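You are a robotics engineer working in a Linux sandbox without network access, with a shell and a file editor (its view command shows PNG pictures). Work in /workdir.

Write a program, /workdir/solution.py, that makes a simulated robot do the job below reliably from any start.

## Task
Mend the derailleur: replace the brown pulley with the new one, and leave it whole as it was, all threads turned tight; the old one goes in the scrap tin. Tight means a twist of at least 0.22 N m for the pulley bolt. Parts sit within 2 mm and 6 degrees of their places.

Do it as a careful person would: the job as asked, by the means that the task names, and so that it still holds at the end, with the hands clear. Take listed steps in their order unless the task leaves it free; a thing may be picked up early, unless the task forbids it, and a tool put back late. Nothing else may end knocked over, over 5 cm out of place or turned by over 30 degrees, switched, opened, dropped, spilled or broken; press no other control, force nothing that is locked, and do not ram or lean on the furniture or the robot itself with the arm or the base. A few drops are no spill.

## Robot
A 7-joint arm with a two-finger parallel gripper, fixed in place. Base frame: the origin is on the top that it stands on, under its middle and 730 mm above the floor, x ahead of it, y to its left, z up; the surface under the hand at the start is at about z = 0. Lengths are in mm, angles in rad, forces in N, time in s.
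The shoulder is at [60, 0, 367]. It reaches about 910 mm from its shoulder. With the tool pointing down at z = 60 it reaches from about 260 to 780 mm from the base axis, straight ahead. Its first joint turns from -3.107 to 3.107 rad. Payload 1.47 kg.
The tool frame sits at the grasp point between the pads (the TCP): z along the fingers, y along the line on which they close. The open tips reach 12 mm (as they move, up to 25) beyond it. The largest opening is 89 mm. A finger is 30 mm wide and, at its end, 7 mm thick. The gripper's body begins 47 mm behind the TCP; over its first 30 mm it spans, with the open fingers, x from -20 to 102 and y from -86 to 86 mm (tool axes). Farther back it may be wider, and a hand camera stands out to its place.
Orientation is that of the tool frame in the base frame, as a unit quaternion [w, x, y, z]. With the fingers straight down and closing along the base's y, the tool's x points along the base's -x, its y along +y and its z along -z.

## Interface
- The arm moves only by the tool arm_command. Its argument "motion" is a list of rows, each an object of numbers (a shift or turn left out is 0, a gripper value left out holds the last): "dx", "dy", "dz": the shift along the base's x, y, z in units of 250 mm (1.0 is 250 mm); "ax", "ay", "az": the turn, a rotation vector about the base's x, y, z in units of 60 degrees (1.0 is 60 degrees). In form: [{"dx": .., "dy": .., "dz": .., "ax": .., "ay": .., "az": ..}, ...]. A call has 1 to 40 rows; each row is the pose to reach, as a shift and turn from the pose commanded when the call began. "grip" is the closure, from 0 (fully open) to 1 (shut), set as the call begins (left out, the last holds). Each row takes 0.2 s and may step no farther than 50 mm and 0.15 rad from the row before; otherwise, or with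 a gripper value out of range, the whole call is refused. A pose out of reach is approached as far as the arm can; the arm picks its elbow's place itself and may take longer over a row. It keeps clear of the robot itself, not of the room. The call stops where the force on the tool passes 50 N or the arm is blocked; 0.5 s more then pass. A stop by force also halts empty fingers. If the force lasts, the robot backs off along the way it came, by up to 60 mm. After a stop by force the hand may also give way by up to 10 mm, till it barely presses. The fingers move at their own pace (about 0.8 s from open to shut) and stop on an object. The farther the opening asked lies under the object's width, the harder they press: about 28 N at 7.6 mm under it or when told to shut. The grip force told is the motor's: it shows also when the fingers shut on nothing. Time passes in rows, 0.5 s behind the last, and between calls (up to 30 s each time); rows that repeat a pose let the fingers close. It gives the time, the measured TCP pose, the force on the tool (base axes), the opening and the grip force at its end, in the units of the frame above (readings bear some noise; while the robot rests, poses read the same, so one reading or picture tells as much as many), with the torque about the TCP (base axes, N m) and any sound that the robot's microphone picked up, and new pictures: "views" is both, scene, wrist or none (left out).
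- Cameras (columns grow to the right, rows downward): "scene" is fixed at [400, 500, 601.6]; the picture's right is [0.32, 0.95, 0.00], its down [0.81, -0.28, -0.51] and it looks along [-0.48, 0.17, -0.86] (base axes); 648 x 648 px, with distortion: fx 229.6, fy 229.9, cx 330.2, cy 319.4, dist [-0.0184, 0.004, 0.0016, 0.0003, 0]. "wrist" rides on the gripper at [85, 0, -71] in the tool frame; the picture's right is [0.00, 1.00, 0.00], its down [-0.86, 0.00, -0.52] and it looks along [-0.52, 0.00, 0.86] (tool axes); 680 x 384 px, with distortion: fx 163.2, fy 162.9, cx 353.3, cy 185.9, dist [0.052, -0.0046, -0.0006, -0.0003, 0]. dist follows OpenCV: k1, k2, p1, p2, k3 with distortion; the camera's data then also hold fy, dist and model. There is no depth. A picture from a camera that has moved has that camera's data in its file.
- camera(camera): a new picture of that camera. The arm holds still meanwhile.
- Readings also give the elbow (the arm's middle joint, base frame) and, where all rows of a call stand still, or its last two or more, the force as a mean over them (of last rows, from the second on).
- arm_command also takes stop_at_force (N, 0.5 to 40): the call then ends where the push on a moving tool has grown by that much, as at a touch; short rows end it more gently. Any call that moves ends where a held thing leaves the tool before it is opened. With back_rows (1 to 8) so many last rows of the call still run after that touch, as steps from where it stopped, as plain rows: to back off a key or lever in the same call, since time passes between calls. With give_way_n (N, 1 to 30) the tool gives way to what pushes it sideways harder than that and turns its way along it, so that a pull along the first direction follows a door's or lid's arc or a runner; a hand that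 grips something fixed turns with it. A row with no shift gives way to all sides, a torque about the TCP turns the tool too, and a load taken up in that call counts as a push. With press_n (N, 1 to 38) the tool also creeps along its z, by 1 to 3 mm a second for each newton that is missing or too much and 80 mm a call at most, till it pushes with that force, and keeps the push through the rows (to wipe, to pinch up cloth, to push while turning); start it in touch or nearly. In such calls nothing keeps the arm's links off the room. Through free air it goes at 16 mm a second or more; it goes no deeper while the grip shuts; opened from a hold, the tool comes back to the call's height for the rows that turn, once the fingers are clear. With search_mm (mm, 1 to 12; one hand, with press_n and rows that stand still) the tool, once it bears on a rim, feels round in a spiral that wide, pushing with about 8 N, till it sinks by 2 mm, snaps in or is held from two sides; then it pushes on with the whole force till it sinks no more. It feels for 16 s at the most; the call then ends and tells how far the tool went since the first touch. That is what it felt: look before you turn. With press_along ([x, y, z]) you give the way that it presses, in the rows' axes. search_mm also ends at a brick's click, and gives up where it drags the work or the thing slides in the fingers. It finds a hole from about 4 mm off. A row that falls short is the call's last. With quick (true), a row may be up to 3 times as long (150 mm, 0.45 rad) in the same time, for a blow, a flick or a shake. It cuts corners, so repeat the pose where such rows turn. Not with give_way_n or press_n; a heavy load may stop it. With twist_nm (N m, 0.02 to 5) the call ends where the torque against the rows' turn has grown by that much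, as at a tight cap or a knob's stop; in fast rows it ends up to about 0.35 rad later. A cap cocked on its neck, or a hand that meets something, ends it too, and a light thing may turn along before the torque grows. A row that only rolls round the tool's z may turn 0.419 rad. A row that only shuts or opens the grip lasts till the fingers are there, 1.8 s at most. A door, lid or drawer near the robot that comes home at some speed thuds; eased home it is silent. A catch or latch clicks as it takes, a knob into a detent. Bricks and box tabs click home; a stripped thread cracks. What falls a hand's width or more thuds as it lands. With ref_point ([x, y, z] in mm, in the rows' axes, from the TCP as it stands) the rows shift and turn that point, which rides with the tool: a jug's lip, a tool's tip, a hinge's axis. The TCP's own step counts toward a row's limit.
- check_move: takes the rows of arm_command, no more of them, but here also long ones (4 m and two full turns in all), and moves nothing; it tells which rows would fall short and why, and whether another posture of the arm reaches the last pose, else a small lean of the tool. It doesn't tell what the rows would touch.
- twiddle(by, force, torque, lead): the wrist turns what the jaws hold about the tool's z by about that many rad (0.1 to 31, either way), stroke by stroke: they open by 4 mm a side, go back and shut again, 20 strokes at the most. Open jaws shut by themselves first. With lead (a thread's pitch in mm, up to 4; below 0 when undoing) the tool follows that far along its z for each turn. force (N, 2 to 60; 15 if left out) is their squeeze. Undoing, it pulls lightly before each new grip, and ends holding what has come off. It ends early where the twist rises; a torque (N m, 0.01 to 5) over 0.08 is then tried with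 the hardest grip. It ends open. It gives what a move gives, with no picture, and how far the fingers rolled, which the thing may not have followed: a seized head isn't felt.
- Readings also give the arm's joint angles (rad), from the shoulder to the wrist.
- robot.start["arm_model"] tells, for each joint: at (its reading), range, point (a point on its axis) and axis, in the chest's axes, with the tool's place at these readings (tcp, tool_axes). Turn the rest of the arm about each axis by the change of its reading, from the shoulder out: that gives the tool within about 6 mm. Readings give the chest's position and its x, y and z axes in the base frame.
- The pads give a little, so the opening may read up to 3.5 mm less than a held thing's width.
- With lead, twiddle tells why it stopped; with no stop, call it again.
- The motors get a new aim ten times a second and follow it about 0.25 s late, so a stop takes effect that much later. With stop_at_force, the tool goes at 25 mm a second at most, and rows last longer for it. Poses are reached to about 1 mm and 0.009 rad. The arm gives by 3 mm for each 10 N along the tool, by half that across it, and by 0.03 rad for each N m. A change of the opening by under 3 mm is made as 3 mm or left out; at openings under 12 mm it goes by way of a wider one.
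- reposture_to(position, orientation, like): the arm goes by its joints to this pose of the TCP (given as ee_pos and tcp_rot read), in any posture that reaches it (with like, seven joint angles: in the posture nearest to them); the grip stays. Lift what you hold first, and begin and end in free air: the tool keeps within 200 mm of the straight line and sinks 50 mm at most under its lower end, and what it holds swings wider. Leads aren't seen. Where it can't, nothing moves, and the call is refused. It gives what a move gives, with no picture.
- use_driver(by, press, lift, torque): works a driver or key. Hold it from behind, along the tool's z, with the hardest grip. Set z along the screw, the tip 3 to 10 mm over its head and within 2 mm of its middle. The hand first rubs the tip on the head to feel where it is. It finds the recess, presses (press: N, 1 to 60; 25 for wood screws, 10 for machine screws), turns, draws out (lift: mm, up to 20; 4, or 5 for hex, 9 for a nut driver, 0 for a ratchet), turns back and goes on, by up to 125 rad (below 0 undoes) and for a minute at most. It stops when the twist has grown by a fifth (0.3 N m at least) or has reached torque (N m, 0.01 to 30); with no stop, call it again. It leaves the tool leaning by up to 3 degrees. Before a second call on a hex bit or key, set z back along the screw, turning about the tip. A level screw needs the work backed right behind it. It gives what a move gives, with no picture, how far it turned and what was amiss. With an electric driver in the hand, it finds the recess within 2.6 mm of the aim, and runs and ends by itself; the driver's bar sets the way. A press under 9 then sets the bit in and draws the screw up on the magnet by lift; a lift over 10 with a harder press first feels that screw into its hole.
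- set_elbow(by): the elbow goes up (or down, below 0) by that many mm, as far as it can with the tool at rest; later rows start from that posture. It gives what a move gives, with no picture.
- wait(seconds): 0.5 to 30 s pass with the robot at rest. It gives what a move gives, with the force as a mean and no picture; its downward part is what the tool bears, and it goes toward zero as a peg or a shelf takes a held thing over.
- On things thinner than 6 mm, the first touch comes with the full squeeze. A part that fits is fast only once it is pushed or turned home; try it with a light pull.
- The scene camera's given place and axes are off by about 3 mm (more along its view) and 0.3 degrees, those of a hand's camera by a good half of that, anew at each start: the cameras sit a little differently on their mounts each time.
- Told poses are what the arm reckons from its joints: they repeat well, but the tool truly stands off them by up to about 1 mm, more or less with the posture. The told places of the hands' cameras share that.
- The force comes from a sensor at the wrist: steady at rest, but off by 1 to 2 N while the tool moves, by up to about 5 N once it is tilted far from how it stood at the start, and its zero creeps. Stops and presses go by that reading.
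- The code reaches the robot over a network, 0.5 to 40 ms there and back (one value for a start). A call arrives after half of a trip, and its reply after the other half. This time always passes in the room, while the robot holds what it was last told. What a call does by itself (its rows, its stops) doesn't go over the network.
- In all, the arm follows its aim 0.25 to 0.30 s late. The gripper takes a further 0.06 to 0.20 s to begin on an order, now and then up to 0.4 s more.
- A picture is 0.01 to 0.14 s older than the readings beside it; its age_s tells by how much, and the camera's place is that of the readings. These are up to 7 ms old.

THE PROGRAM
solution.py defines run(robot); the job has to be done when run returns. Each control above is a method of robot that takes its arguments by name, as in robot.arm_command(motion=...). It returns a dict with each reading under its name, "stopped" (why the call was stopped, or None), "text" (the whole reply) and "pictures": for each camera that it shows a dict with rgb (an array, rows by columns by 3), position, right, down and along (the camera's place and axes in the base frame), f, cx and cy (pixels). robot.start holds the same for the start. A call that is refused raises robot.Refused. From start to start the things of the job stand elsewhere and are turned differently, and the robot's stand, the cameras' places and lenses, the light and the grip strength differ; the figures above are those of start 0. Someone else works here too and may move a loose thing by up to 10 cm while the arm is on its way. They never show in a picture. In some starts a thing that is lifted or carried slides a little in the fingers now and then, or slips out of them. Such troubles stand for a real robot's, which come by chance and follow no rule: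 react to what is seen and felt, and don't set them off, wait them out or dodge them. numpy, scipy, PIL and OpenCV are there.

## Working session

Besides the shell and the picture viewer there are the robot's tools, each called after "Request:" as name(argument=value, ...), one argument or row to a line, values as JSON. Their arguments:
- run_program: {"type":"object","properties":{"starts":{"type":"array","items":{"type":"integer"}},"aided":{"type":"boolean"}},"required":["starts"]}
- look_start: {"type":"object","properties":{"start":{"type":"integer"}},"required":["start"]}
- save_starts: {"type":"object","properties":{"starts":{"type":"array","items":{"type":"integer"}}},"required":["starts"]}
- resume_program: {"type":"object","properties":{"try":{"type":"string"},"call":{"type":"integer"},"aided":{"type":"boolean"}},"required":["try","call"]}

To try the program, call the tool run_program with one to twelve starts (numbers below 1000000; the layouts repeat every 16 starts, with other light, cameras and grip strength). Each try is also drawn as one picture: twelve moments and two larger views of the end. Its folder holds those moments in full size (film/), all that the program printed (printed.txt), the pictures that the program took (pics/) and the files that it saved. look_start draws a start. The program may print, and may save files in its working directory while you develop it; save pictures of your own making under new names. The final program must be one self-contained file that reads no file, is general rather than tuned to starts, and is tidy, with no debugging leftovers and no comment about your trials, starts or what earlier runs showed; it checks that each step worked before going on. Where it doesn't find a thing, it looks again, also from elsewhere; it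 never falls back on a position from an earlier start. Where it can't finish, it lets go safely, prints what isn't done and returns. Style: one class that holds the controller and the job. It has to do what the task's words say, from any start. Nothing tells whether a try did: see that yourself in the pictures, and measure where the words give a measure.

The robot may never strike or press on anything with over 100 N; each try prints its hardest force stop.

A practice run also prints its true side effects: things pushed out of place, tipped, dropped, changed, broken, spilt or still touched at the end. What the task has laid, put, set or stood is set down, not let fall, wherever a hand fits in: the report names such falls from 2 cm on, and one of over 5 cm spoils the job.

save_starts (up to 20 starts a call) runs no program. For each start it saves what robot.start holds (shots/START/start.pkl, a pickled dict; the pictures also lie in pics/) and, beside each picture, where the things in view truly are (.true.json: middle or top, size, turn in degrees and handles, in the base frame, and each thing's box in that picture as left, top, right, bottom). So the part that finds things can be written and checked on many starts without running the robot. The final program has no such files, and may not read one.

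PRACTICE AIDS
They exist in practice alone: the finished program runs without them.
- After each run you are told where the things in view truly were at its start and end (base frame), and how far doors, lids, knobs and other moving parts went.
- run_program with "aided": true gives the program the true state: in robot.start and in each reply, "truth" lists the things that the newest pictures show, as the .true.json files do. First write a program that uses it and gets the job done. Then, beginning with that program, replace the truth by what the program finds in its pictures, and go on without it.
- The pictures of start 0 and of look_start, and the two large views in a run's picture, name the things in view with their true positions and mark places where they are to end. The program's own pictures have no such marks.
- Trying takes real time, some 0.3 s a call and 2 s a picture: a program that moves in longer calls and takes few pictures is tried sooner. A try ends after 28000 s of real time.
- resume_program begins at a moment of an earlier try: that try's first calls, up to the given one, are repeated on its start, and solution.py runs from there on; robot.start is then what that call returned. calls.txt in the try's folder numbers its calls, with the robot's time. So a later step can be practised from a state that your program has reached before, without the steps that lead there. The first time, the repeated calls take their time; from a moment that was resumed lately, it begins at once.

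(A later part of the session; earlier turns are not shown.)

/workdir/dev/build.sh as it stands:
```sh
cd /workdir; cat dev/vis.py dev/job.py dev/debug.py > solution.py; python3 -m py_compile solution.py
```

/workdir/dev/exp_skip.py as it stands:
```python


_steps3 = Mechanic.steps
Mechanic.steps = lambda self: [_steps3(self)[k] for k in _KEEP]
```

```bash
cd /workdir; sh dev/build.sh; cat dev/exp_skip.py >> solution.py; echo "_KEEP=[0,10]" >> solution.py
```

```text
(no output)
```

Request:
resume_program(
  try="051_start115",
  call=274,
)

```text
start 115: the program ran to its end; ended at 807 s after 104 calls; force stops 0; side effects: none; picture: runs/052_start115/film.png
truly, at the start (base frame, mm): black pulley middle [268.0, 524.0, 68.0], turned 135.0 degrees; new pulley middle [194.0, 739.0, 23.0], turned 135.0 degrees; cage plate middle [244.0, 548.0, 77.0], turned 135.0 degrees; pulley bolt middle [268.0, 524.0, 70.0], turned 135.0 degrees; scrap tin top [456.0, 449.0, 13.0], turned 135.0 degrees; scrap tin middle [456.0, 449.0, 21.0], turned 135.0 degrees; derailleur leaflet middle [135.0, 270.0, 133.0], turned 130.0 degrees; clamped derailleur middle [249.0, 518.0, 38.0], turned 135.0 degrees
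truly, at the end (base frame, mm): black pulley middle [268.0, 524.0, 68.0], turned 135.0 degrees; new pulley middle [220.0, 572.0, 68.0], turned 137.0 degrees; cage plate middle [244.0, 548.0, 77.0], turned 135.0 degrees; pulley bolt middle [344.0, 648.0, 19.0], turned 74.0 degrees; pulley bolt middle [220.0, 572.0, 74.0], turned 165.0 degrees; brown pulley middle [456.0, 450.0, 17.0], turned 36.0 degrees; scrap tin top [456.0, 449.0, 13.0], turned 135.0 degrees; tee handle hex key middle [83.0, 668.0, 58.0], turned 135.0 degrees; clamped derailleur middle [249.0, 518.0, 38.0], turned 135.0 degrees; repair board middle [272.0, 577.0, 22.0], turned 135.0 degrees; derailleur leaflet middle [135.0, 270.0, 133.0], turned 130.0 degrees; scrap tin middle [456.0, 449.0, 21.0], turned 135.0 degrees
The pulley is replaced and both bolts are tight.
```

```bash
cd /workdir; d=$(ls -d runs/* | tail -1); echo $d; sed -n '/STEP 10/,$p' $d/log.txt | cut -c1-170 | grep -v "match stand\|match rack\|match cage\|survey\|hold" | head -40; ls runs/051_start115/film
```

```text
runs/052_start115
42/13 === STEP 10 bolt_to_cage [1.00] t 700.10
44/14 match head 0.51 [222.2 572.9] [-0.06 0.19] -0.00
46/15 bare board [347.8 564.8 9.00] [347.8 564.8 9.00]
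53/16 match bolt 0.87 [318.6 677.5] [-0.50 -3.42] -0.00
58/16 grasp bolt [0.27 -0.09 0.66] 0.00 [0.70 -0.20 -0.10] 22.70
64/18 find bolt 0.88 fallen bolt [297.6 642.3 9.13]
66/19 bare board [361.9 564.6 9.00] [361.9 564.6 9.00]
70/21 match fallen bolt 0.98 [297.2 642.2] [-0.30 0.23] 0.23
70/21 fallen [297.0 641.9 9.27] 50.01 [-4.27 3.53 0.00]
70/21 ways [8.00 0.00 2.00] [8.00 11.0 2.00] [8.00 13.5 2.00] [8.00 -11.0 -4.10] [19.0 -13.5 -4.30]
74/21    STOP arm_command stopped in row 26: the force on the tool changed by as much as was ask [297.2 642.3 34.8] [0.50 -0.70 0.40] 16.00
74/21 crept 8 0 [0.22 0.40 0.80] [1.38 1.20 -0.28 1.05 0.33 0.93 0.20]
76/21 grasp fallen bolt [0.30 0.00 -0.20] 8.20 [0.60 -0.50 -0.20] 27.40
88/23 match fallen bolt 0.99 [383.7 543.1] [0.40 -0.51] 1.69
88/23 fallen [383.7 543.1 9.18] 136.24 [-0.72 -0.78 0.00]
92/23    STOP arm_command stopped in row 27: the force on the tool changed by as much as was ask [391.6 535.2 35.5] [0.50 0.40 0.80] 16.00
92/23 crept 8 -15 [-0.02 -0.35 0.03] [0.43 1.21 0.45 1.34 0.67 0.94 -2.22]
94/23 grasp fallen bolt [0.00 0.10 -0.40] 8.20 [0.80 0.70 0.10] 27.80
97/23 joints [1.53 0.97 -0.13 1.19 -0.27 1.29 -0.79]
99/23 dab fallen bolt [-0.36 0.24 -0.95] [-0.60 -1.30 1.50]
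00_0s.png
01_25s.png
02_48s.png
03_82s.png
04_106s.png
05_132s.png
06_273s.png
07_427s.png
08_528s.png
09_724s.png
10_967s.png
11_1162s.png
```

```bash
cd /workdir; ls; ls dev; ls runs | tail -20; wc -l dev/job.py dev/vis.py solution.py
```

```text
__pycache__
dev
log.txt
pics
runs
shots
solution.py
start0
v
base.py
build.sh
cal.pkl
cal.py
cal2.pkl
data.py
debug.py
edlib.py
exp.py
exp_drop.py
exp_force.py
exp_skip.py
exp_wall.py
final.py
geo.py
head.txt
job.py
job_v2.py
job_v3.py
job_v4.py
job_v5.py
job_v6.py
job_v7.py
job_v8.py
lg.sh
mkdrop.sh
mont.py
pz.py
resume.py
rk.sh
slides.py
solution_037.py
solution_final_a.py
solution_final_b.py
sum.py
t1.py
t10.py
t11.py
t12.py
t13.py
t14.py
t15.py
t16.py
t17.py
t18.py
t19.py
t2.py
t20.py
t21.py
t22.py
t23.py
t24.py
t25.py
t26.py
t27.py
t3.py
t4.py
t5.py
t6.py
t7.py
t8.py
t9.py
tr.py
vis.py
vis_v2.py
vis_v3.py
vis_v4.py
vis_v5.py
vis_v6.py
vis_v7.py
vis_v8.py
zoom.py
050_start105
050_start106
050_start107
050_start108
050_start97
050_start98
050_start99
051_start109
051_start110
051_start111
051_start112
051_start113
051_start114
051_start115
051_start116
051_start117
051_start118
051_start119
051_start120
052_start115
  1005 dev/job.py
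   315 dev/vis.py
  1419 solution.py
  2739 total
```

```bash
cd /workdir; cat dev/job.py
```

```text
# The arm.

SHOULDER = np.array([60.0, 0.0, 367.0])
CLEAR = 112.0
TIGHT = 0.35


def finger_reach(opening):
    """How far the fingertips stand beyond the TCP."""
    return np.sqrt(55 ** 2 - (opening / 2 - 9.03) ** 2) - 30.04


def bearing(p):
    return heading_of(p - SHOULDER)


def stretch(p, R):
    """The distance from the shoulder to the wrist with the tool at this pose."""
    out = unit((p - SHOULDER) * [1, 1, 0])
    return norm(p - 247 * R[:, 2] - 76 * unit(out - (out @ R[:, 2]) * R[:, 2]) - SHOULDER)


def leaning(yaw, *points):
    """The tool at this heading, leaning just enough to reach all the points, if possible about its closing line."""
    closing, across = down(yaw)[:, 1], down(bearing(points[0]))[:, 1]
    for axis in (closing * np.copysign(1, closing @ across), across):
        for lean in rad(np.arange(0, 31)):
            R = turn(lean * axis) @ down(yaw)
            if all(stretch(p, R) < 630 for p in points):
                return R
    raise RuntimeError("a place is out of reach")


def apart(point, others, distance):
    return all(norm((point - other)[:2]) > distance for other in others)


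def nearest(yaw, period, wanted):
    return wanted + wrap(yaw - wanted, period)


# Things to find: outline, heights at which it may rest, turn after which it looks the same, least score from afar.
THINGS = {
    "stand": (STAND, [0], 2 * np.pi, 0.6),
    "key": (HANDLE, [13], np.pi, 0.8),
    "fallen key": (FALLEN_KEY, [BOARD], 2 * np.pi, 0.75),
    "fallen bolt": (FALLEN_BOLT, [BOARD, 19, 75], 2 * np.pi, 0.68),
    "bolt": (HEAD, [BOARD, 19, 75], 0.1, 0.68),
    "upturned bolt": (UPTURNED_HEAD, [BOARD, 19, 75], 0.1, 0.55),
    "block": (BLOCK, [0], np.pi / 2, 0.65),
    "rack": (RACK, [0], np.pi, 0.75),
    "tin": (TIN, [BOARD], np.pi, 0.65),
    "new pulley": (NEW_PULLEY, [19, BOARD, SEAT], TOOTH, 0.52),
    "old pulley": (OLD_PULLEY, [BOARD, 19, SEAT], TOOTH, 0.47),
    "plate": (PLATE, [BOARD, 19, PLATE_SEAT], np.pi, 0.57),
}

# Where a thing's tip is when it is not upright, and how its shaft dips toward there.
TIPS = {"fallen key": ((81, 0, 8), 0), "fallen bolt": ((16.3, 0, 2), rad(8.5)), "upturned bolt": ((0, 0, 19), rad(-90))}

# Lying things: the grips (along, up, width) from above, across and then lengthwise; the grip from behind, its lean.
FALLEN = {
    "fallen key": ([(36, 3.5, 4.2)], (0, 1.7, 68.3), rad(45)),
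    "fallen bolt": ([(0, 0, 8), (6.8, 0, 19)], (0.7, 0, 8), rad(55)),
}

# What is in the fingers' way: in whose frame, from which corner to which, and how high.
OBSTACLES = (("stand", (-115, -40), (65, 75), 19), ("stand", (-58, -24), (58, 24), 75),
             ("rack", (-40, -14), (40, 14), 19))


def tip_pose(name, pose):
    """The pose of a key's or bolt's tip, with z along its shaft."""
    if name not in TIPS:
        return pose
    tip, dip = TIPS[name]
    return spot(pose, *tip), pose[1] @ turn((dip - np.pi / 2) * Y)


class Mechanic:
    """Replaces the derailleur's brown pulley."""

    def __init__(self, robot):
        self.robot, self.reply = robot, robot.start
        self.aim, self.landings = self.tool, 0
        self.mount = np.zeros(3)
        self.places, self.misses = {}, 0
        self.held, self.slipped, self.racked = None, set(), set()
        self.seat, self.hub_top = None, None

    def log(self, *words):
        pass

    # Moving.

    @property
    def tool(self):
        w, x, y, z = self.reply["tcp_rot"]
        return np.array(self.reply["ee_pos"], float), Rotation.from_quat([x, y, z, w]).as_matrix()

    def call(self, control, **arguments):
        """Runs a control that leaves the tool where it sees fit; gives why it stopped."""
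        self.reply = getattr(self.robot, control)(**arguments)
        self.aim, self.landings = self.tool, 0
        return self.reply["stopped"]

    def move(self, p=None, R=None, step=40.0, rest=0, **options):
        """Goes straight to a pose, rolling the way that the last joint allows; tells whether it got there."""
        p0, R0 = self.aim
        p, R = p0 if p is None else p, R0 if R is None else R
        spin = self.reply["joint angles"][6] - wrap(bearing(p) - heading(R)) + wrap(bearing(p) - bearing(p0))
        spin = nearest(heading(R) - heading(R0), 2 * np.pi, spin if norm(rotvec(R @ R0.T)) > 0.3 else 0)
        tilt = rotvec(turn(-spin * Z) @ R @ R0.T)
        count = int(max(1, np.ceil(norm(p - p0) / step), np.ceil(np.hypot(spin, norm(tilt)) / 0.135)))
        if count + rest > 40:
            return (self.move((p + p0) / 2, turn(spin / 2 * Z) @ turn(tilt / 2) @ R0, step, **options)
                    and self.move(p, R, step, rest, **options))
        rows = [np.r_[(p - p0) * t / 250, rotvec(turn(spin * t * Z) @ turn(tilt * t)) / rad(60)]
                for t in np.minimum(np.arange(1, count + rest + 1) / count, 1)]
        motion = [dict(zip(("dx", "dy", "dz", "ax", "ay", "az"), map(float, row))) for row in rows]
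        self.reply = self.robot.arm_command(motion=motion, **options)
        now = self.tool
        if self.reply["stopped"] or norm(now[0] - p) > 6 or norm(rotvec(now[1] @ R.T)) > 0.08:
            self.reply["stopped"] or self.log("SHORT", p, now[0] - p, np.degrees(rotvec(now[1] @ R.T)), self.reply["joint angles"])
            self.aim, self.landings = now, 0
            return False
        # The arm's own aim is not told, so it is taken as the running mean of where the tool lands.
        self.landings += 1
        share = 1 / min(self.landings, 3) if norm(p - p0) > 6 else 0
        self.aim = p + share * (now[0] - p), turn(share * rotvec(now[1] @ R.T)) @ R
        return True

    def overhang(self):
        """How far the fingers or their load hang below the TCP."""
        return max(25.0, norm(self.held[1][0]) if self.held else 0)

    def rise(self):
        p = self.aim[0]
        if p[2] < CLEAR + self.overhang() - 3:
            self.move(np.r_[p[:2], CLEAR + self.overhang()])
        self.check_hold()

    def cross(self, p, R):
        """Goes to a pose in free air, unwinding the arm high up if its joints do not let it get there."""
        if not self.move(p, R) and not self.reply["stopped"]:
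            high = max(p[2], 270.0)
            self.move(np.r_[self.aim[0][:2], high])
            self.call("reposture_to", position=[*map(float, p[:2]), float(high)],
                      orientation=np.roll(Rotation.from_matrix(R).as_quat(), 1).tolist(),
                      like=[float(bearing(p)), 0.4, 0, 1.7, 0, 1.1, float(wrap(bearing(p) - heading(R)))])
            self.log("reposture", self.reply["joint angles"])
            self.move(p, R)
        self.check_hold()

    def travel(self, p, R):
        """Goes to a pose by way of a height at which the hand clears the work, and gently below that."""
        self.rise()
        level = max(CLEAR + self.overhang(), p[2])
        if self.aim[0][2] > level + 60:
            self.cross(np.r_[p[:2], self.aim[0][2]], R)
        self.cross(np.r_[p[:2], level], R)
        if level > p[2]:
            self.move(p, R, stop_at_force=8)
            self.check_hold()

    def set_opening(self, width):
        self.reply = self.robot.arm_command(motion=[{}], grip=float(np.clip(1 - width / 89, 0, 1)))

    def press(self, force):
        """Goes down till the tool bears with this force and gives the height of the TCP."""
        for _ in range(5):
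            before = self.tool[0][2]
            self.call("arm_command", motion=[{}] * 6, press_n=force, press_along=[0, 0, -1])
            self.check_hold()
            if before - self.tool[0][2] < 1.5 or self.reply["force"][2] > force / 2:
                break
        return self.tool[0][2]

    def creep(self, lowest):
        """Goes slowly down to this height or to the lightest touch and gives the height of the TCP."""
        self.move(np.r_[self.aim[0][:2], lowest], step=0.6, stop_at_force=2.5)
        self.check_hold()
        return self.tool[0][2]

    # Seeing.

    def picture(self):
        self.move(rest=1, views="wrist")
        return make_view(self.reply["pictures"]["wrist"], self.tool, self.mount)

    def look_from(self, p, R):
        self.travel(p, R)
        return self.picture()

    def look_at(self, point, yaw, back=45.0, side=0.0):
        """A picture from just clear of the work, with the point ahead of the fingers; from elsewhere after a miss."""
        point = spot((point, down(2.4 * self.misses)), 12 * min(self.misses, 1))
        p = np.r_[spot((point, down(yaw)), -back, side)[:2], CLEAR + self.overhang()]
        return self.look_from(p, leaning(yaw, p))

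    def sightings(self, name, views, radius, leeway=0.0):
        """The poses of a thing on which two views agree, the best first."""
        shape, levels, period, least = THINGS[name]
        yaws = self.cage_yaw() + rad(np.arange(-60, 61, 6)) if name == "stand" else np.arange(0, period, rad(6))
        found = []
        for level in levels:
            for _, pose in search(views[0], shape, views[0]["eye"] * [1, 1, 0] + level * Z, radius, yaws, 6):
                score, pose = search(views[0], shape, pose[0], radius / 30, yaws)[0]
                again = search(views[1], shape, pose[0], radius / 100, heading(pose[1]) + rad([-3, 0, 3]))[0][0]
                found.append((min(score, again), pose))
        self.log("survey", name, [s for s, _ in sorted(found, key=lambda item: -item[0])[:3]], max(found, key=lambda item: item[0])[1][0])
        return [pose for score, pose in sorted(found, key=lambda item: -item[0]) if score > least - leeway]

    def find_stand(self):
        """Looks round from high up till it sees the stand with the cage on it."""
        start = self.aim[0]
        self.move(np.r_[start[:2], max(start[2], 370)])
        self.call("set_elbow", by=200)
        first = bearing(start)
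        for angle in first + rad([0, 25, -25, 50, -50, 75, -75, -100, -125, -150]):
            p = np.r_[spot((SHOULDER, down(angle)), 470)[:2], 370]
            while abs(wrap(angle - bearing(self.aim[0]))) > 0.9:
                between = bearing(self.aim[0]) + 0.8 * np.sign(wrap(angle - bearing(self.aim[0])))
                self.move(np.r_[spot((SHOULDER, down(between)), 470)[:2], 370], down(between))
            view = self.look_from(p, down(angle))
            for _, rough in search(view, STAND, view["eye"] * [1, 1, 0], 420, rad(np.arange(0, 180, 6)), 3):
                for flip in (0, np.pi):
                    R = rough[1] @ turn(flip * Z)
                    origin = spot(rough, -25, 17.5) - R @ [-25, 17.5, 0]
                    score, pose = search(view, STAND, origin, 12, heading(R) + rad(np.arange(-6, 7, 2)))[0]
                    cage = search(view, CAGE, pose[0], 5, [heading(pose[1])])[0][0]
                    self.log("stand?", score, cage, pose[0])
                    if score > 0.6 and cage > 0.45:
                        self.places["stand"] = pose
                        return
        raise RuntimeError("the derailleur is not to be seen")

    def survey(self, *names, first=0):
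        """Finds things anywhere round the stand from pairs of places high above it, less strictly in a second round."""
        stand = self.places["stand"]
        centre, yaw, missing = stand[0], bearing(stand[0]), list(names)
        for k in range(8):
            ahead, side = ((30, 0), (30, 170), (30, -170), (-90, 0))[(first + k) % 4]
            views = []
            for shift in (-45, 45):
                p = spot((centre, down(yaw)), ahead, side + shift, -340)
                self.rise()
                self.move(np.r_[self.aim[0][:2], max(self.aim[0][2], 340)])
                views.append(self.look_from(p, leaning(yaw, p)))
            for name in list(missing):
                pulleys = [pose[0] for other, pose in self.places.items() if other != name and "pulley" in other]
                taken = [spot(stand, -AXLE), *pulleys] if "pulley" in name else []
                poses = [pose for pose in self.sightings(name, views, 420, 0.08 * (k > 3)) if apart(pose[0], taken, 20)]
                if poses:
                    self.places[name] = poses[0]
                    missing.remove(name)
            if not missing:
                self.move(np.r_[centre[:2], 340], down(yaw))
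                return
        raise RuntimeError("not to be seen: " + ", ".join(missing))

    def find_bolt(self):
        """Looks for a stray bolt round the cage and the rack, from close by; tells how it rests, or gives None."""
        stand, rack = self.places["stand"], self.places["rack"]
        dark_spots = [self.places["new pulley"][0], spot(stand, AXLE), spot(stand, -AXLE),
                      *(spot(rack, x) for x in (-46, -20, 20, 46))]
        best, found = 0.66, None
        for x, y in ((0, -110), (0, -10), (110, -70), (-110, -70), (10, -180), (0, 70)):
            views = [self.look_at(spot(stand, x, y), self.cage_yaw(-1), side=side) for side in (-35, 35)]
            for name in ("bolt", "upturned bolt", "fallen bolt"):
                for pose in self.sightings(name, views, 130):
                    level = pose[0][2]
                    pose = refine(views, THINGS[name][0], pose, (3, 3, 6 * (name in FALLEN), 0, 0, 0.15))[0]
                    score = min(bolt_likeness(view, tip_pose(name, pose)) for view in views)
                    score -= 0.02 * abs(pose[0][2] - level)
                    if score > best and apart(pose[0], dark_spots, 10):
                        best, found, self.places[name] = score, name, pose
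            self.log("find bolt", best, found, found and self.places[found][0])
            if best > 0.86:
                break
        return found

    def match(self, view, shape, pose, radius=6.0, spread=4.0, freedom=(5, 5, 0, 0, 0, 0.1), least=0.5, name=""):
        """The pose of a shape near this one, or None where it isn't there."""
        own = reframe(view, pose)
        score, found = search(own, shape, np.zeros(3), radius, rad(np.arange(-spread, spread + 0.1, 2)))[0]
        shift, spin = refine([own], shape, found, freedom)[0]
        self.log("match", name, score, spot(pose, *shift)[:2], shift[:2], np.degrees(heading(spin)))
        self.misses += score <= least
        return (spot(pose, *shift), pose[1] @ spin) if score > least else None

    def locate(self, name, yaw, **vantage):
        """Looks closely at a thing, following it if it has been moved; gives its pose and the picture."""
        for attempt in range(5):
            view = self.look_at(self.places[name][0], yaw, **vantage)
            pose = self.match(view, THINGS[name][0], levelled(self.places[name]), 8, 8, least=0.45, name=name)
            if pose:
                self.places[name] = pose
                return pose, view
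            self.survey(name, first=attempt)
        raise RuntimeError(f"the {name} does not stay in sight")

    def locate_cage(self, shape, yaw, **vantage):
        """The stand's pose, sharpened on this outline of what sits on it; gives the picture too."""
        for _ in range(3):
< truncated lines 308-689 >
...R[:, 2]
        self.set_opening(18)
        self.travel(p + 11 * Z, R)
        return self.grasp("bolt", (base, turn(heading(R) * Z)), p, R, 8)

    def sees_head(self, view, cage, end):
        return self.match(view, HEAD, (spot(cage, end * AXLE, 0, BOLT_LOOSE - 1.7), cage[1]), 2.5, 0, least=0.72, name="head")

    def spin_bolt(self, end, way):
        """Runs a loose bolt out of its thread (way -1) or down into it (way 1) with the fingers.

        Gives why the turning stopped, or None where there was no upright bolt to turn."""
        R = down(self.cage_yaw(-1))
        cage, view = self.locate_cage(SEATED_PLATE, heading(R), back=10)
        base = spot(cage, end * AXLE, 0, BOLT_LOOSE)
        if not self.sees_head(view, cage, end):
            self.insist(self.bolt_to_cage, end)
            return None
        if not self.pinch_bolt(base, R, 12.6 + way):
            return None
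        p, self.held = self.aim[0], None
        for _ in range(3 - way):
            before = self.tool[0][2]
            stopped = self.call("twiddle", by=14 * way, lead=PITCH * way) or ""
            self.log("twiddle", self.reply["t"], stopped, before - base[2], self.tool[0] - base, self.reply["width"], self.reply["fingers rolled"])
            if "still held" in stopped:
                lifted = self.tool[0][2] - before + PITCH * self.reply["fingers rolled"] / (2 * np.pi)
                closing = self.tool[1][:, 1]
                tip = base + lifted * Z + ((self.tool[0] - base) @ closing) * closing
                self.note_hold("bolt", (tip, turn(heading(self.tool[1]) * Z)), self.tool, self.reply["width"])
            if stopped:
                break
            self.move(p - 0.8 * max(way, 0) * Z, R)
        if not self.held:
            self.set_opening(18)
        return stopped

    def draw_bolt(self):
        """Lifts the held bolt out of its hole, letting go of it if it sticks."""
        free = self.move(self.aim[0] + 16 * Z, step=4, stop_at_force=5)
        self.check_hold()
        if not free:
            self.release()
        return free

    def holds_bolt_straight(self, view):
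        """Checks the held bolt. One that sits askew in the fingers is laid down, to be taken afresh."""
        if not self.inspect(view, HELD_BOLT):
            self.lay_aside()
        return bool(self.held)

    def bolt_to_rack(self, end):
        R = self.bolt_hand(end)
        rack, _ = self.locate("rack", heading(R))
        if not self.held:
            if "too hard" in (self.spin_bolt(end, -1) or ""):
                self.insist(self.loosen, end)
                self.insist(self.return_key)
            if not self.held or not self.draw_bolt():
                return False
            self.rise()
            self.call("set_elbow", by=200)
        hole = self.rack_hole(rack, end)
        view = self.look_from(self.tool_for(spot(rack, hole, 0, 19 + 14), R), R)
        if not self.holds_bolt_straight(view):
            return False
        rack = self.match(view, np.vstack([RACK] + [circle(hole, 3, 19, 19, DARK)] * 3), rack, 3, 2, name="rack again")
        if not rack or not self.insert(spot(rack, hole, 0, BOARD), R, 10):
            return False
        self.release()
        self.racked.add(end)
        return True

    def bolt_from_rack(self, end):
        """Takes a bolt by its head, sets it upright if it leans in its hole, and draws it out."""
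        R = self.bolt_hand(end)
        rack, view = self.locate("rack", heading(R))
        base = spot(rack, self.rack_hole(rack, end), 0, BOARD)
        bolt = self.match(view, HEAD, (base, rack[1]), 6, 0, (1, 1, 0, 0, 0, 0), name="bolt")
        if not bolt or not self.pinch_bolt(bolt[0], R, 12.2):
            return False
        if norm(bolt[0] - base) > 1:
            self.move(self.aim[0] + base - bolt[0])
        return self.draw_bolt()

    def fetch_stray_bolt(self, end):
        """Picks up a bolt that has got lost, from the rack if it fell in there, else from wherever it rests."""
        R = self.bolt_hand(end)
        # It may have lodged between the fingers' links, so they are opened low over the board first.
        self.travel(self.bare_board(0 * X, 30) + 42 * Z, R)
        self.set_opening(40)
        self.set_opening(8)
        if self.bolt_from_rack(end):
            return True
        name = self.find_bolt()
        if name == "upturned bolt":
            return self.lay_bolt_down() and self.pick_fallen("fallen bolt")
        if name != "bolt":
            return bool(name) and self.pick_fallen(name)
        bolt = self.match(self.look_at(self.places[name][0], heading(R)), HEAD, self.places[name], 4, 0, name=name)
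        return bool(bolt) and self.pinch_bolt(bolt[0], R, 12.2)

    def bolt_to_cage(self, end):
        """Gets a bolt into its hole in the cage, from the rack or from wherever it has got to."""
        R = self.bolt_hand(end)
        cage, view = self.locate_cage(SEATED_PLATE, heading(R), back=10)
        if not self.held:
            astray = end not in self.racked
            self.racked.discard(end)
            if astray and self.sees_head(view, cage, end):
                return True
            if not (self.fetch_stray_bolt(end) if astray else self.bolt_from_rack(end)):
                return False
        if self.held[0] == "fallen bolt":
            return self.stand_up(spot(cage, end * AXLE, 0, 75 - 6.5), self.cage_yaw(0.75 * (end - 1)), 6.5)
        view = self.look_from(self.tool_for(spot(cage, end * AXLE, 0, 75 + 20), R), R)
        if not self.holds_bolt_straight(view):
            return False
        cage = self.match(view, SEATED_PLATE, cage, 3, 2, least=0.4, name="cage again")
        if not cage or not self.insert(spot(cage, end * AXLE, 0, BOLT_LOOSE), R, 10.6):
            return False
        self.release()
        return True

    def run_bolt_in(self, end):
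        if self.spin_bolt(end, 1) is None:
            return False
        self.rise()
        self.call("set_elbow", by=200)
        return 6.3 < self.feel(spot(self.places["stand"], end * AXLE, 0, HEAD_TOP + 3)) - self.hub_top < 9.2

    # The plate and the pulleys.

    def look_again(self, name):
        """Looks for a part anew after a failed pick."""
        self.misses += 1
        self.survey(name, first=self.misses)
        return False

    def pick_plate(self):
        yaw = nearest(heading(self.places["plate"][1]), np.pi, self.cage_yaw())
        plate, _ = self.locate("plate", yaw, back=35)
        if "plate" in self.slipped:
            plate = self.locate_fallen("plate", yaw) or plate
        yaw, tilt = nearest(heading(plate[1]), np.pi, yaw), tilt_of(plate)
        plate = plate[0], tilt @ turn(yaw * Z)
        R = leaning(yaw, plate[0] + 30 * Z, plate[0] + 130 * Z)
        p, R = spot(plate, z=6.2 + 15 * abs(R[2, 0])) - finger_reach(4) * tilt @ R[:, 2], tilt @ R
        self.set_opening(15)
        view = self.look_from(p + 16 * tilt @ Z, R)
        if not self.match(view, PLATE, plate, 3, 2, least=0.4, name="plate again") or not self.grasp("plate", plate, p, R, 4):
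            return self.look_again("plate")
        self.move(p + 12 * Z, step=6)
        return True

    def plate_aside(self):
        stand = self.places["stand"]
        self.places.setdefault("plate", (spot(stand, z=PLATE_SEAT), stand[1]))
        place = self.bare_board(AXLE * stand[1][:, 0], 33)
        if not self.held:
            self.insist(self.pick_plate)
        R = stand[1] @ self.held[1][1].T
        self.inspect(self.look_from(self.tool_for(place + 30 * Z, R), R), HELD_PLATE)
        if self.set_down(place, R) > 6:
            return False
        p, R = self.held_pose(self.tool)
        self.places["plate"] = np.r_[p[:2], BOARD], R
        self.release()
        return True

    def plate_on(self):
        cage, _ = self.locate_cage(HUBS, self.cage_yaw(), back=35)
        if not self.held:
            self.insist(self.pick_plate)
        R = cage[1] @ self.held[1][1].T
        view = self.look_from(self.tool_for(spot(cage, z=PLATE_SEAT + 25), R), R)
        self.inspect(view, HELD_PLATE)
        if not self.match(view, STAND, self.places["stand"], 3, 2, name="stand again"):
            return False
        if not self.insert(spot(cage, z=PLATE_SEAT), R, 2):
            return False
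        self.places["plate"] = spot(cage, z=PLATE_SEAT), cage[1]
        self.release()
        return all(self.feel(spot(cage, end * AXLE, 0, 75)) < self.hub_top + 3.8 for end in (1, -1))

    def pulley_yaw(self, pulley, yaw):
        """A heading near this one, unless the fingers must close level on a tilted pulley or along the derailleur."""
        point, up = pulley[0], pulley[1][:, 2]
        spine = [spot(self.places["stand"], x, y) for x, y in ((AXLE, 0), (0, 0), (-AXLE, 0), (-67, 30), (-100, 60))]
        if up[2] < np.cos(rad(8)):
            return heading_of(-up)
        if point[2] > 40:
            return yaw
        if apart(point, spine, 90):
            return nearest(yaw + self.misses, np.pi, yaw)
        return nearest(heading_of(point - min(spine, key=lambda p: norm(p - point))), np.pi, self.cage_yaw(-0.7))

    def pick_pulley(self, name, yaw):
        pulley, first = self.locate(name, yaw)
        shape, tips = THINGS[name][0], -1.5
        if name in self.slipped:
            pulley, tips = self.locate_fallen(name, yaw) or pulley, 0.5
        yaw, tilt = nearest(heading(pulley[1]) + np.pi / 2, TOOTH / 2, self.pulley_yaw(pulley, yaw)), tilt_of(pulley)
        R = leaning(yaw, pulley[0] + 20 * Z, pulley[0] + 120 * Z)
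        grip, R = tilt @ ((tips + 5.5) * Z - (finger_reach(46) - 5.5) * R[:, 2]), tilt @ R
        self.set_opening(62)
        view = self.look_from(pulley[0] + grip + 25 * tilt @ Z, R)
        seen = self.match(view, shape, pulley, 3, 2, name="pulley again")
        pulley = refine([first, view], shape, pulley, (5, 5, 0.4, 0, 0, 0.1))[0]
        if not seen or not self.grasp(name, pulley, pulley[0] + grip, R, 45.3):
            return self.look_again(name)
        self.move(pulley[0] + grip + 14 * Z, step=7)
        return True

    def scrap_old_pulley(self):
        stand = self.places["stand"]
        self.places.setdefault("old pulley", (spot(stand, AXLE, 0, SEAT), stand[1]))
        yaw = nearest(heading(self.places["tin"][1]), np.pi, bearing(self.places["tin"][0]))
        tin, _ = self.locate("tin", yaw + np.pi / 2, back=45)
        if not self.held:
            if not apart(self.places["old pulley"][0], [tin[0]], 35):
                return True
            if not self.pick_pulley("old pulley", self.cage_yaw()):
                return False
        R = down(nearest(heading(tin[1]) + np.pi / 2, np.pi, bearing(tin[0])))
        view = self.look_from(self.tool_for(spot(tin, z=50), R), R)
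        if not self.match(view, TIN, tin, 10, 6, least=0.4, name="tin again") or self.set_down(spot(tin, z=4), R) > 10:
            return False
        self.places["old pulley"] = spot(tin, z=4), self.held_pose(self.tool)[1]
        self.release(10)
        return True

    def fit_new_pulley(self):
        yaw = self.cage_yaw()
        cage = self.seat = self.seat or self.locate_cage(EMPTY_SEAT, yaw, back=60 if self.held else 15)[0]
        if not self.held:
            outward = wrap(bearing(self.places["new pulley"][0]) - yaw)
            self.insist(self.pick_pulley, "new pulley", yaw + np.clip(outward, -0.4, 0.4))
        wanted = yaw + np.clip(wrap(heading(self.aim[1]) - yaw), -0.4, 0.4)
        R = min((cage[1] @ turn(k * TOOTH * Z) @ self.held[1][1].T for k in range(11)),
                key=lambda R: abs(wrap(heading(R) - wanted)))
        view = self.look_from(self.tool_for(spot(cage, AXLE, 0, SEAT + 22), R), R)
        self.inspect(view, NEW_PULLEY, 10)
        R = turn(wrap(heading(cage[1]) - heading(R @ self.held[1][1]), TOOTH) * Z) @ R
        unmoved = self.match(view, STAND, self.places["stand"], 3, 2, name="stand again")
        if not unmoved or not self.insert(spot(cage, AXLE, 0, SEAT + 0.3), R, 2):
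            self.seat = None
            return False
        self.places["new pulley"] = spot(cage, AXLE, 0, SEAT), cage[1]
        self.release(14)
        self.hub_top = self.feel(spot(cage, -AXLE, 0, 72))
        return self.feel(spot(cage, AXLE, 0, 72)) < self.hub_top + 0.8

    # The job.

    def insist(self, step, *arguments):
        """Repeats a step till it has worked."""
        for _ in range(8):
            try:
                if step(*arguments):
                    return
                self.log("RETRY", step.__name__)
            except (InterruptedError, self.robot.Refused) as mishap:
                self.log("SLIP", mishap, self.tool[0])
                print("Trying again:", mishap)
                self.picture()
                self.rise()
        raise RuntimeError(step.__name__.replace("_", " ") + " does not work")

    def prepare(self):
        self.find_stand()
        self.survey("key", "rack", "tin", "new pulley")
        self.calibrate()
        return True

    def steps(self):
        """What is to be done, as (words, step, its arguments)."""
        ends = (("brown pulley's", 1), ("black pulley's", -1))
        return [("find the parts", self.prepare),
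                *((f"loosen the {whose} bolt", self.loosen, end) for whose, end in ends),
                ("put the key by", self.return_key),
                *((f"take the {whose} bolt out", self.bolt_to_rack, end) for whose, end in ends),
                ("take the plate off", self.plate_aside),
                ("put the brown pulley in the tin", self.scrap_old_pulley),
                ("fit the new pulley", self.fit_new_pulley),
                ("put the plate back", self.plate_on),
                *((f"{words} the {whose} bolt", step, end) for whose, end in ends
                  for words, step in (("insert", self.bolt_to_cage), ("run in", self.run_bolt_in))),
                *((f"tighten the {whose} bolt", self.tighten, end) for whose, end in ends),
                ("put the key back", self.return_key)]

    def let_go(self):
        """Empties the hand, by the best way that works, when the job cannot go on."""
        for way in (self.return_key, self.lay_aside):
            if self.held and (self.held[0] == "key" or way == self.lay_aside):
                try:
                    self.insist(way)
                except RuntimeError as error:
                    print("Could not put the load down:", error)

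    def work(self):
        steps = self.steps()
        try:
            while steps:
                self.misses = 0
                self.insist(*steps[0][1:])
                steps.pop(0)
            print("The pulley is replaced and both bolts are tight.")
        except (RuntimeError, self.robot.Refused) as error:
            print("Stopped:", error)
            print("Not done:", "; ".join(step[0] for step in steps))
            self.let_go()
        self.move(np.r_[self.aim[0][:2], max(self.aim[0][2], 220)])


def run(robot):
    Mechanic(robot).work()
```

```bash
cd /workdir; sed -n 305,500p dev/job.py
```

```text
    def locate_cage(self, shape, yaw, **vantage):
        """The stand's pose, sharpened on this outline of what sits on it; gives the picture too."""
        for _ in range(3):
            stand, view = self.locate("stand", yaw, **vantage)
            pose = self.match(view, shape, stand, 3, 2, least=0.4, name="cage")
            if pose:
                return pose, view
        raise RuntimeError("the cage does not look as it should")

    def cage_yaw(self, quarters=0):
        """The heading from the black pulley to the brown one, turned by so many quarter turns."""
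        return heading(self.places["stand"][1]) + quarters * np.pi / 2

    def bare_board(self, axis, clearance, wishes=((-60, -85), (115, -40), (-60, -140))):
        """A free place on the board near one of these places beside the stand."""
        stand = self.places["stand"]
        for x, y in wishes:
            wanted = spot(stand, x, y, BOARD)
            place = free_place(self.look_at(wanted, self.cage_yaw(-1), back=70), wanted, axis, clearance)
            self.log("bare board", wanted, place)
            if place is not None:
                return place
        raise RuntimeError("there is no room on the board")

    def calibrate(self):
        """Finds how the hand's camera sits by rolling the hand over the cage."""
        cage, view = self.locate_cage(CAGE, self.cage_yaw(), back=20)
        views = [view] + [self.look_at(cage[0], self.cage_yaw(k), back=20) for k in (-2, -1)]
        for _ in range(2):
            cage, share, shift = refine([dict(v, eye=v["eye"] + v["tool"][1] @ self.mount) for v in views],
                                        CAGE, cage, spans=(5, 3, 2, 1.5, 1.5), mount_freedom=2.0)
            self.mount = self.mount + shift
        self.log("mount", self.mount, share, cage[0])
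        if share < 0.5:
            raise RuntimeError("the cage plate does not fit its outline")
        self.places["stand"] = cage

    def feel(self, point):
        """The height of the surface at a point, under the shut fingertips."""
        self.rise()
        self.set_opening(0)
        self.travel(point + (finger_reach(0) + 7) * Z, down(self.cage_yaw(-1)))
        height = self.press(4) - finger_reach(0)
        self.log("feel", point, height, self.reply["force"])
        self.move(self.aim[0] + 15 * Z)
        return height

    # Holding. self.held is (name, pose in the tool's frame, opening).

    def held_pose(self, tool):
        p, R = self.held[1]
        return tool[0] + tool[1] @ p, tool[1] @ R

    def note_hold(self, name, pose, tool, width):
        self.held = name, ((pose[0] - tool[0]) @ tool[1], tool[1].T @ pose[1]), width
        self.log("   hold", name, self.held[1][0], np.degrees(rotvec(self.held[1][1] @ down(0))))

    def check_hold(self):
        if self.held and abs(self.reply["width"] - self.held[2]) > 2.5:
            name, self.held = self.held[0], None
            self.slipped.add(name)
            raise InterruptedError(f"the {name} slipped out of the fingers")

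    def inspect(self, view, shape, spread=0.0):
        """Corrects where the held part sits in the fingers. Far off along the line of sight means slid down."""
        p, R = self.held_pose(view["tool"])
        own = reframe(view, (p, R))
        yaws = rad(np.arange(-spread, spread + 0.1, 2))
        slides = np.arange(0, 10, 1.5)
        scores = np.array([search(own, shape, -slide * Z, 0.4, yaws)[0][0] for slide in slides])
        slid = scores[2:].max() > scores[:2].max() + 0.05
        score, pose = search(own, shape, -Z * slid * slides[np.argmax(scores)], 0.9, yaws)[0]
        shift, spin = refine([own], shape, pose, (0.4, 0.4, 2 * slid, 0, 0, rad(spread)))[0]
        self.log("inspect", scores, score, shift)
        if score > 0.5:
            self.note_hold(self.held[0], (p + R @ shift, R @ spin), view["tool"], self.held[2])
        return score > 0.5

    def grasp(self, name, pose, p, R, width):
        """Goes down round a thing from just above it and shuts the fingers; tells whether they hold it."""
        if not self.move(p, R, step=12, stop_at_force=8):
            self.log("grasp stopped", self.reply["stopped"], self.tool[0] - p)
            return False
        self.set_opening(0)
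        self.log("grasp", name, self.tool[0] - p, self.reply["width"], self.reply["force"], self.reply["finger_force"])
        if abs(self.reply["width"] - width) > 1.6:
            self.set_opening(width + 14)
            return False
        self.note_hold(name, pose, self.tool, self.reply["width"])
        return True

    def release(self, gap=12.0):
        self.move(self.aim[0] + 1.1 * Z)
        self.set_opening(self.held[2] + gap)
        self.held = None

    def tool_for(self, point, R):
        """Where the TCP must be, turned as R, for the held thing's base to be at this point."""
        return point - R @ self.held[1][0]

    def set_down(self, home, R):
        """Lowers the held thing's base to home till it bears; gives how far above home it stands."""
        p = self.tool_for(home, R)
        self.move(p + 5 * Z, R, step=12, stop_at_force=8)
        self.check_hold()
        return self.press(3) - p[2]

    def lay_aside(self):
        """Sets whatever is held down on the bare board."""
        place, R = self.bare_board(AXLE * down(self.cage_yaw())[:, 0], 33), down(self.cage_yaw())
        self.travel(self.tool_for(place + 30 * Z, R), R)
        self.set_down(place, R)
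        self.release()
        return True

    def insert(self, home, R, depth):
        """Lowers the held thing's base to home, this far below a rim, dabbing round the rim till it goes in."""
        p, gaps = self.tool_for(home, R), []
        self.move(p + (depth + 4) * Z, R, step=12, stop_at_force=8)
        self.check_hold()
        for dab in range(1, 25):
            gaps.append((self.creep(p[2] - 2) if self.held[0] in ("bolt", *FALLEN) else self.press(4)) - p[2])
            self.log("dab", self.held[0], self.tool[0] - p, self.reply["force"])
            if gaps[-1] < max(0.45 * depth, max(gaps) - 0.65 * depth):
                return True
            self.move(self.aim[0] + (max(depth - gaps[-1], 0) + 3.5) * Z)
            self.move(spot((p, down(2.4 * dab)), 0.55 * np.sqrt(dab % 18)) + (max(gaps[-1], depth) + 2.5) * Z, R)
        self.move(self.aim[0] + 15 * Z)
        return False

    # Things that have slipped out of the fingers.

    def locate_fallen(self, name, yaw):
        """A fallen thing's pose from two close views, or None. A plate or pulley may lie tilted on an edge."""
        shape = THINGS[name][0]
        views = [self.look_at(self.places[name][0], yaw, back=20, side=side) for side in (-40, 40)]
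        pose = self.match(views[0], shape, self.places[name], 10, 20, least=0.45, name=name)
        if not pose:
            return None
        freedom = (8, 8, 1 if name == "fallen bolt" else 10, 0.02 if name in FALLEN else 0.3, 0.25, 0.1)
        pose = refine(views, shape, pose, freedom, (5, 5, 3, 2, 1.5, 1.5))[0]
        self.log("fallen", pose[0], np.degrees(heading(pose[1])), np.degrees(rotvec(tilt_of(pose))))
        return levelled(pose) if name in FALLEN or norm(rotvec(tilt_of(pose))) < rad(4) else pose

    def finger_room(self, lying, R, grip, shift):
        """How far the open fingertips would keep from the cage and from the walls round a lying thing, up to 2 mm."""
        along, _, width = grip
        corners = [spot((spot(lying, along), R), x - shift, side * (width / 2 + y))
                   for x in (-15, 0, 15) for y in (4, 11) for side in (-1, 1)]
        room = 2.0
        for owner, low, high, top in OBSTACLES:
            own = ((corners - self.places[owner][0]) @ self.places[owner][1])[:, :2]
            if top > lying[0][2] + 5:
                room = min(room, np.maximum(low - own, own - high).max(1).min())
        return room

    def grip_fallen(self, name, lying, R, grip, shift):
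        """Feels down round a lying thing and takes it, this far off the middle of the fingertips."""
        along, up, width = grip
        p = spot(lying, along, 0, up) - R @ [shift, 0, finger_reach(width)]
        self.set_opening(width + 8)
        self.travel(p + 15 * Z, R)
        height = self.creep(p[2] - 1.2)
        self.log("crept", width, shift, self.tool[0] - p, self.reply["joint angles"])
        return height < p[2] + 2.5 and self.grasp(name, tip_pose(name, lying), self.aim[0] + 1.2 * Z, R, width)

    def pick_fallen(self, name):
        """Lays a fallen thing where there is room behind it and takes it again, the hand leaning over from there."""
        grips, behind, lean = FALLEN[name]
        centre, axes = self.places["stand"]
        ready = self.bare_board(40 * axes[:, 0], 26, ((-70, -95),)) - 31 * axes[:, 0], axes
        outward = heading_of(self.places[name][0] - centre)
        lying = self.locate_fallen(name, nearest(heading(self.places[name][1]), np.pi, outward))
        if not lying:
            return False
        ways = []
        for quarters, grip in enumerate(grips):
            yaw = nearest(heading(lying[1]) + quarters * np.pi / 2, np.pi, outward)
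            R = leaning(yaw, *(spot(lying, grip[0], 0, z) for z in (25, 150)))
            shifts = sorted((0, 11, -11, 13.5, -13.5), key=lambda shift: round(shift * R[2, 0], 2))
            ways += [(R, grip, shift) for shift in sorted(shifts, key=lambda shift: abs(shift) > 11)]
        ways.sort(key=lambda way: -self.finger_room(lying, *way))
        self.log("ways", *[(w[1][2], w[2], round(self.finger_room(lying, *w), 1)) for w in ways[:5]])
        if not any(self.grip_fallen(name, lying, *way) for way in ways[:3]):
            return False
        tip, R = tip_pose(name, ready)
        R = R @ self.held[1][1].T
        self.travel(self.tool_for(tip + 40 * Z, R), R)
        self.set_down(tip, R)
        self.release(20)
        self.places[name] = ready
        lying = self.locate_fallen(name, self.cage_yaw())
        if not lying:
            return False
        R = down(heading(lying[1])) @ turn(lean * Y)
        return self.grip_fallen(name, (np.r_[lying[0][:2], BOARD], lying[1]), R, behind, -15)
```

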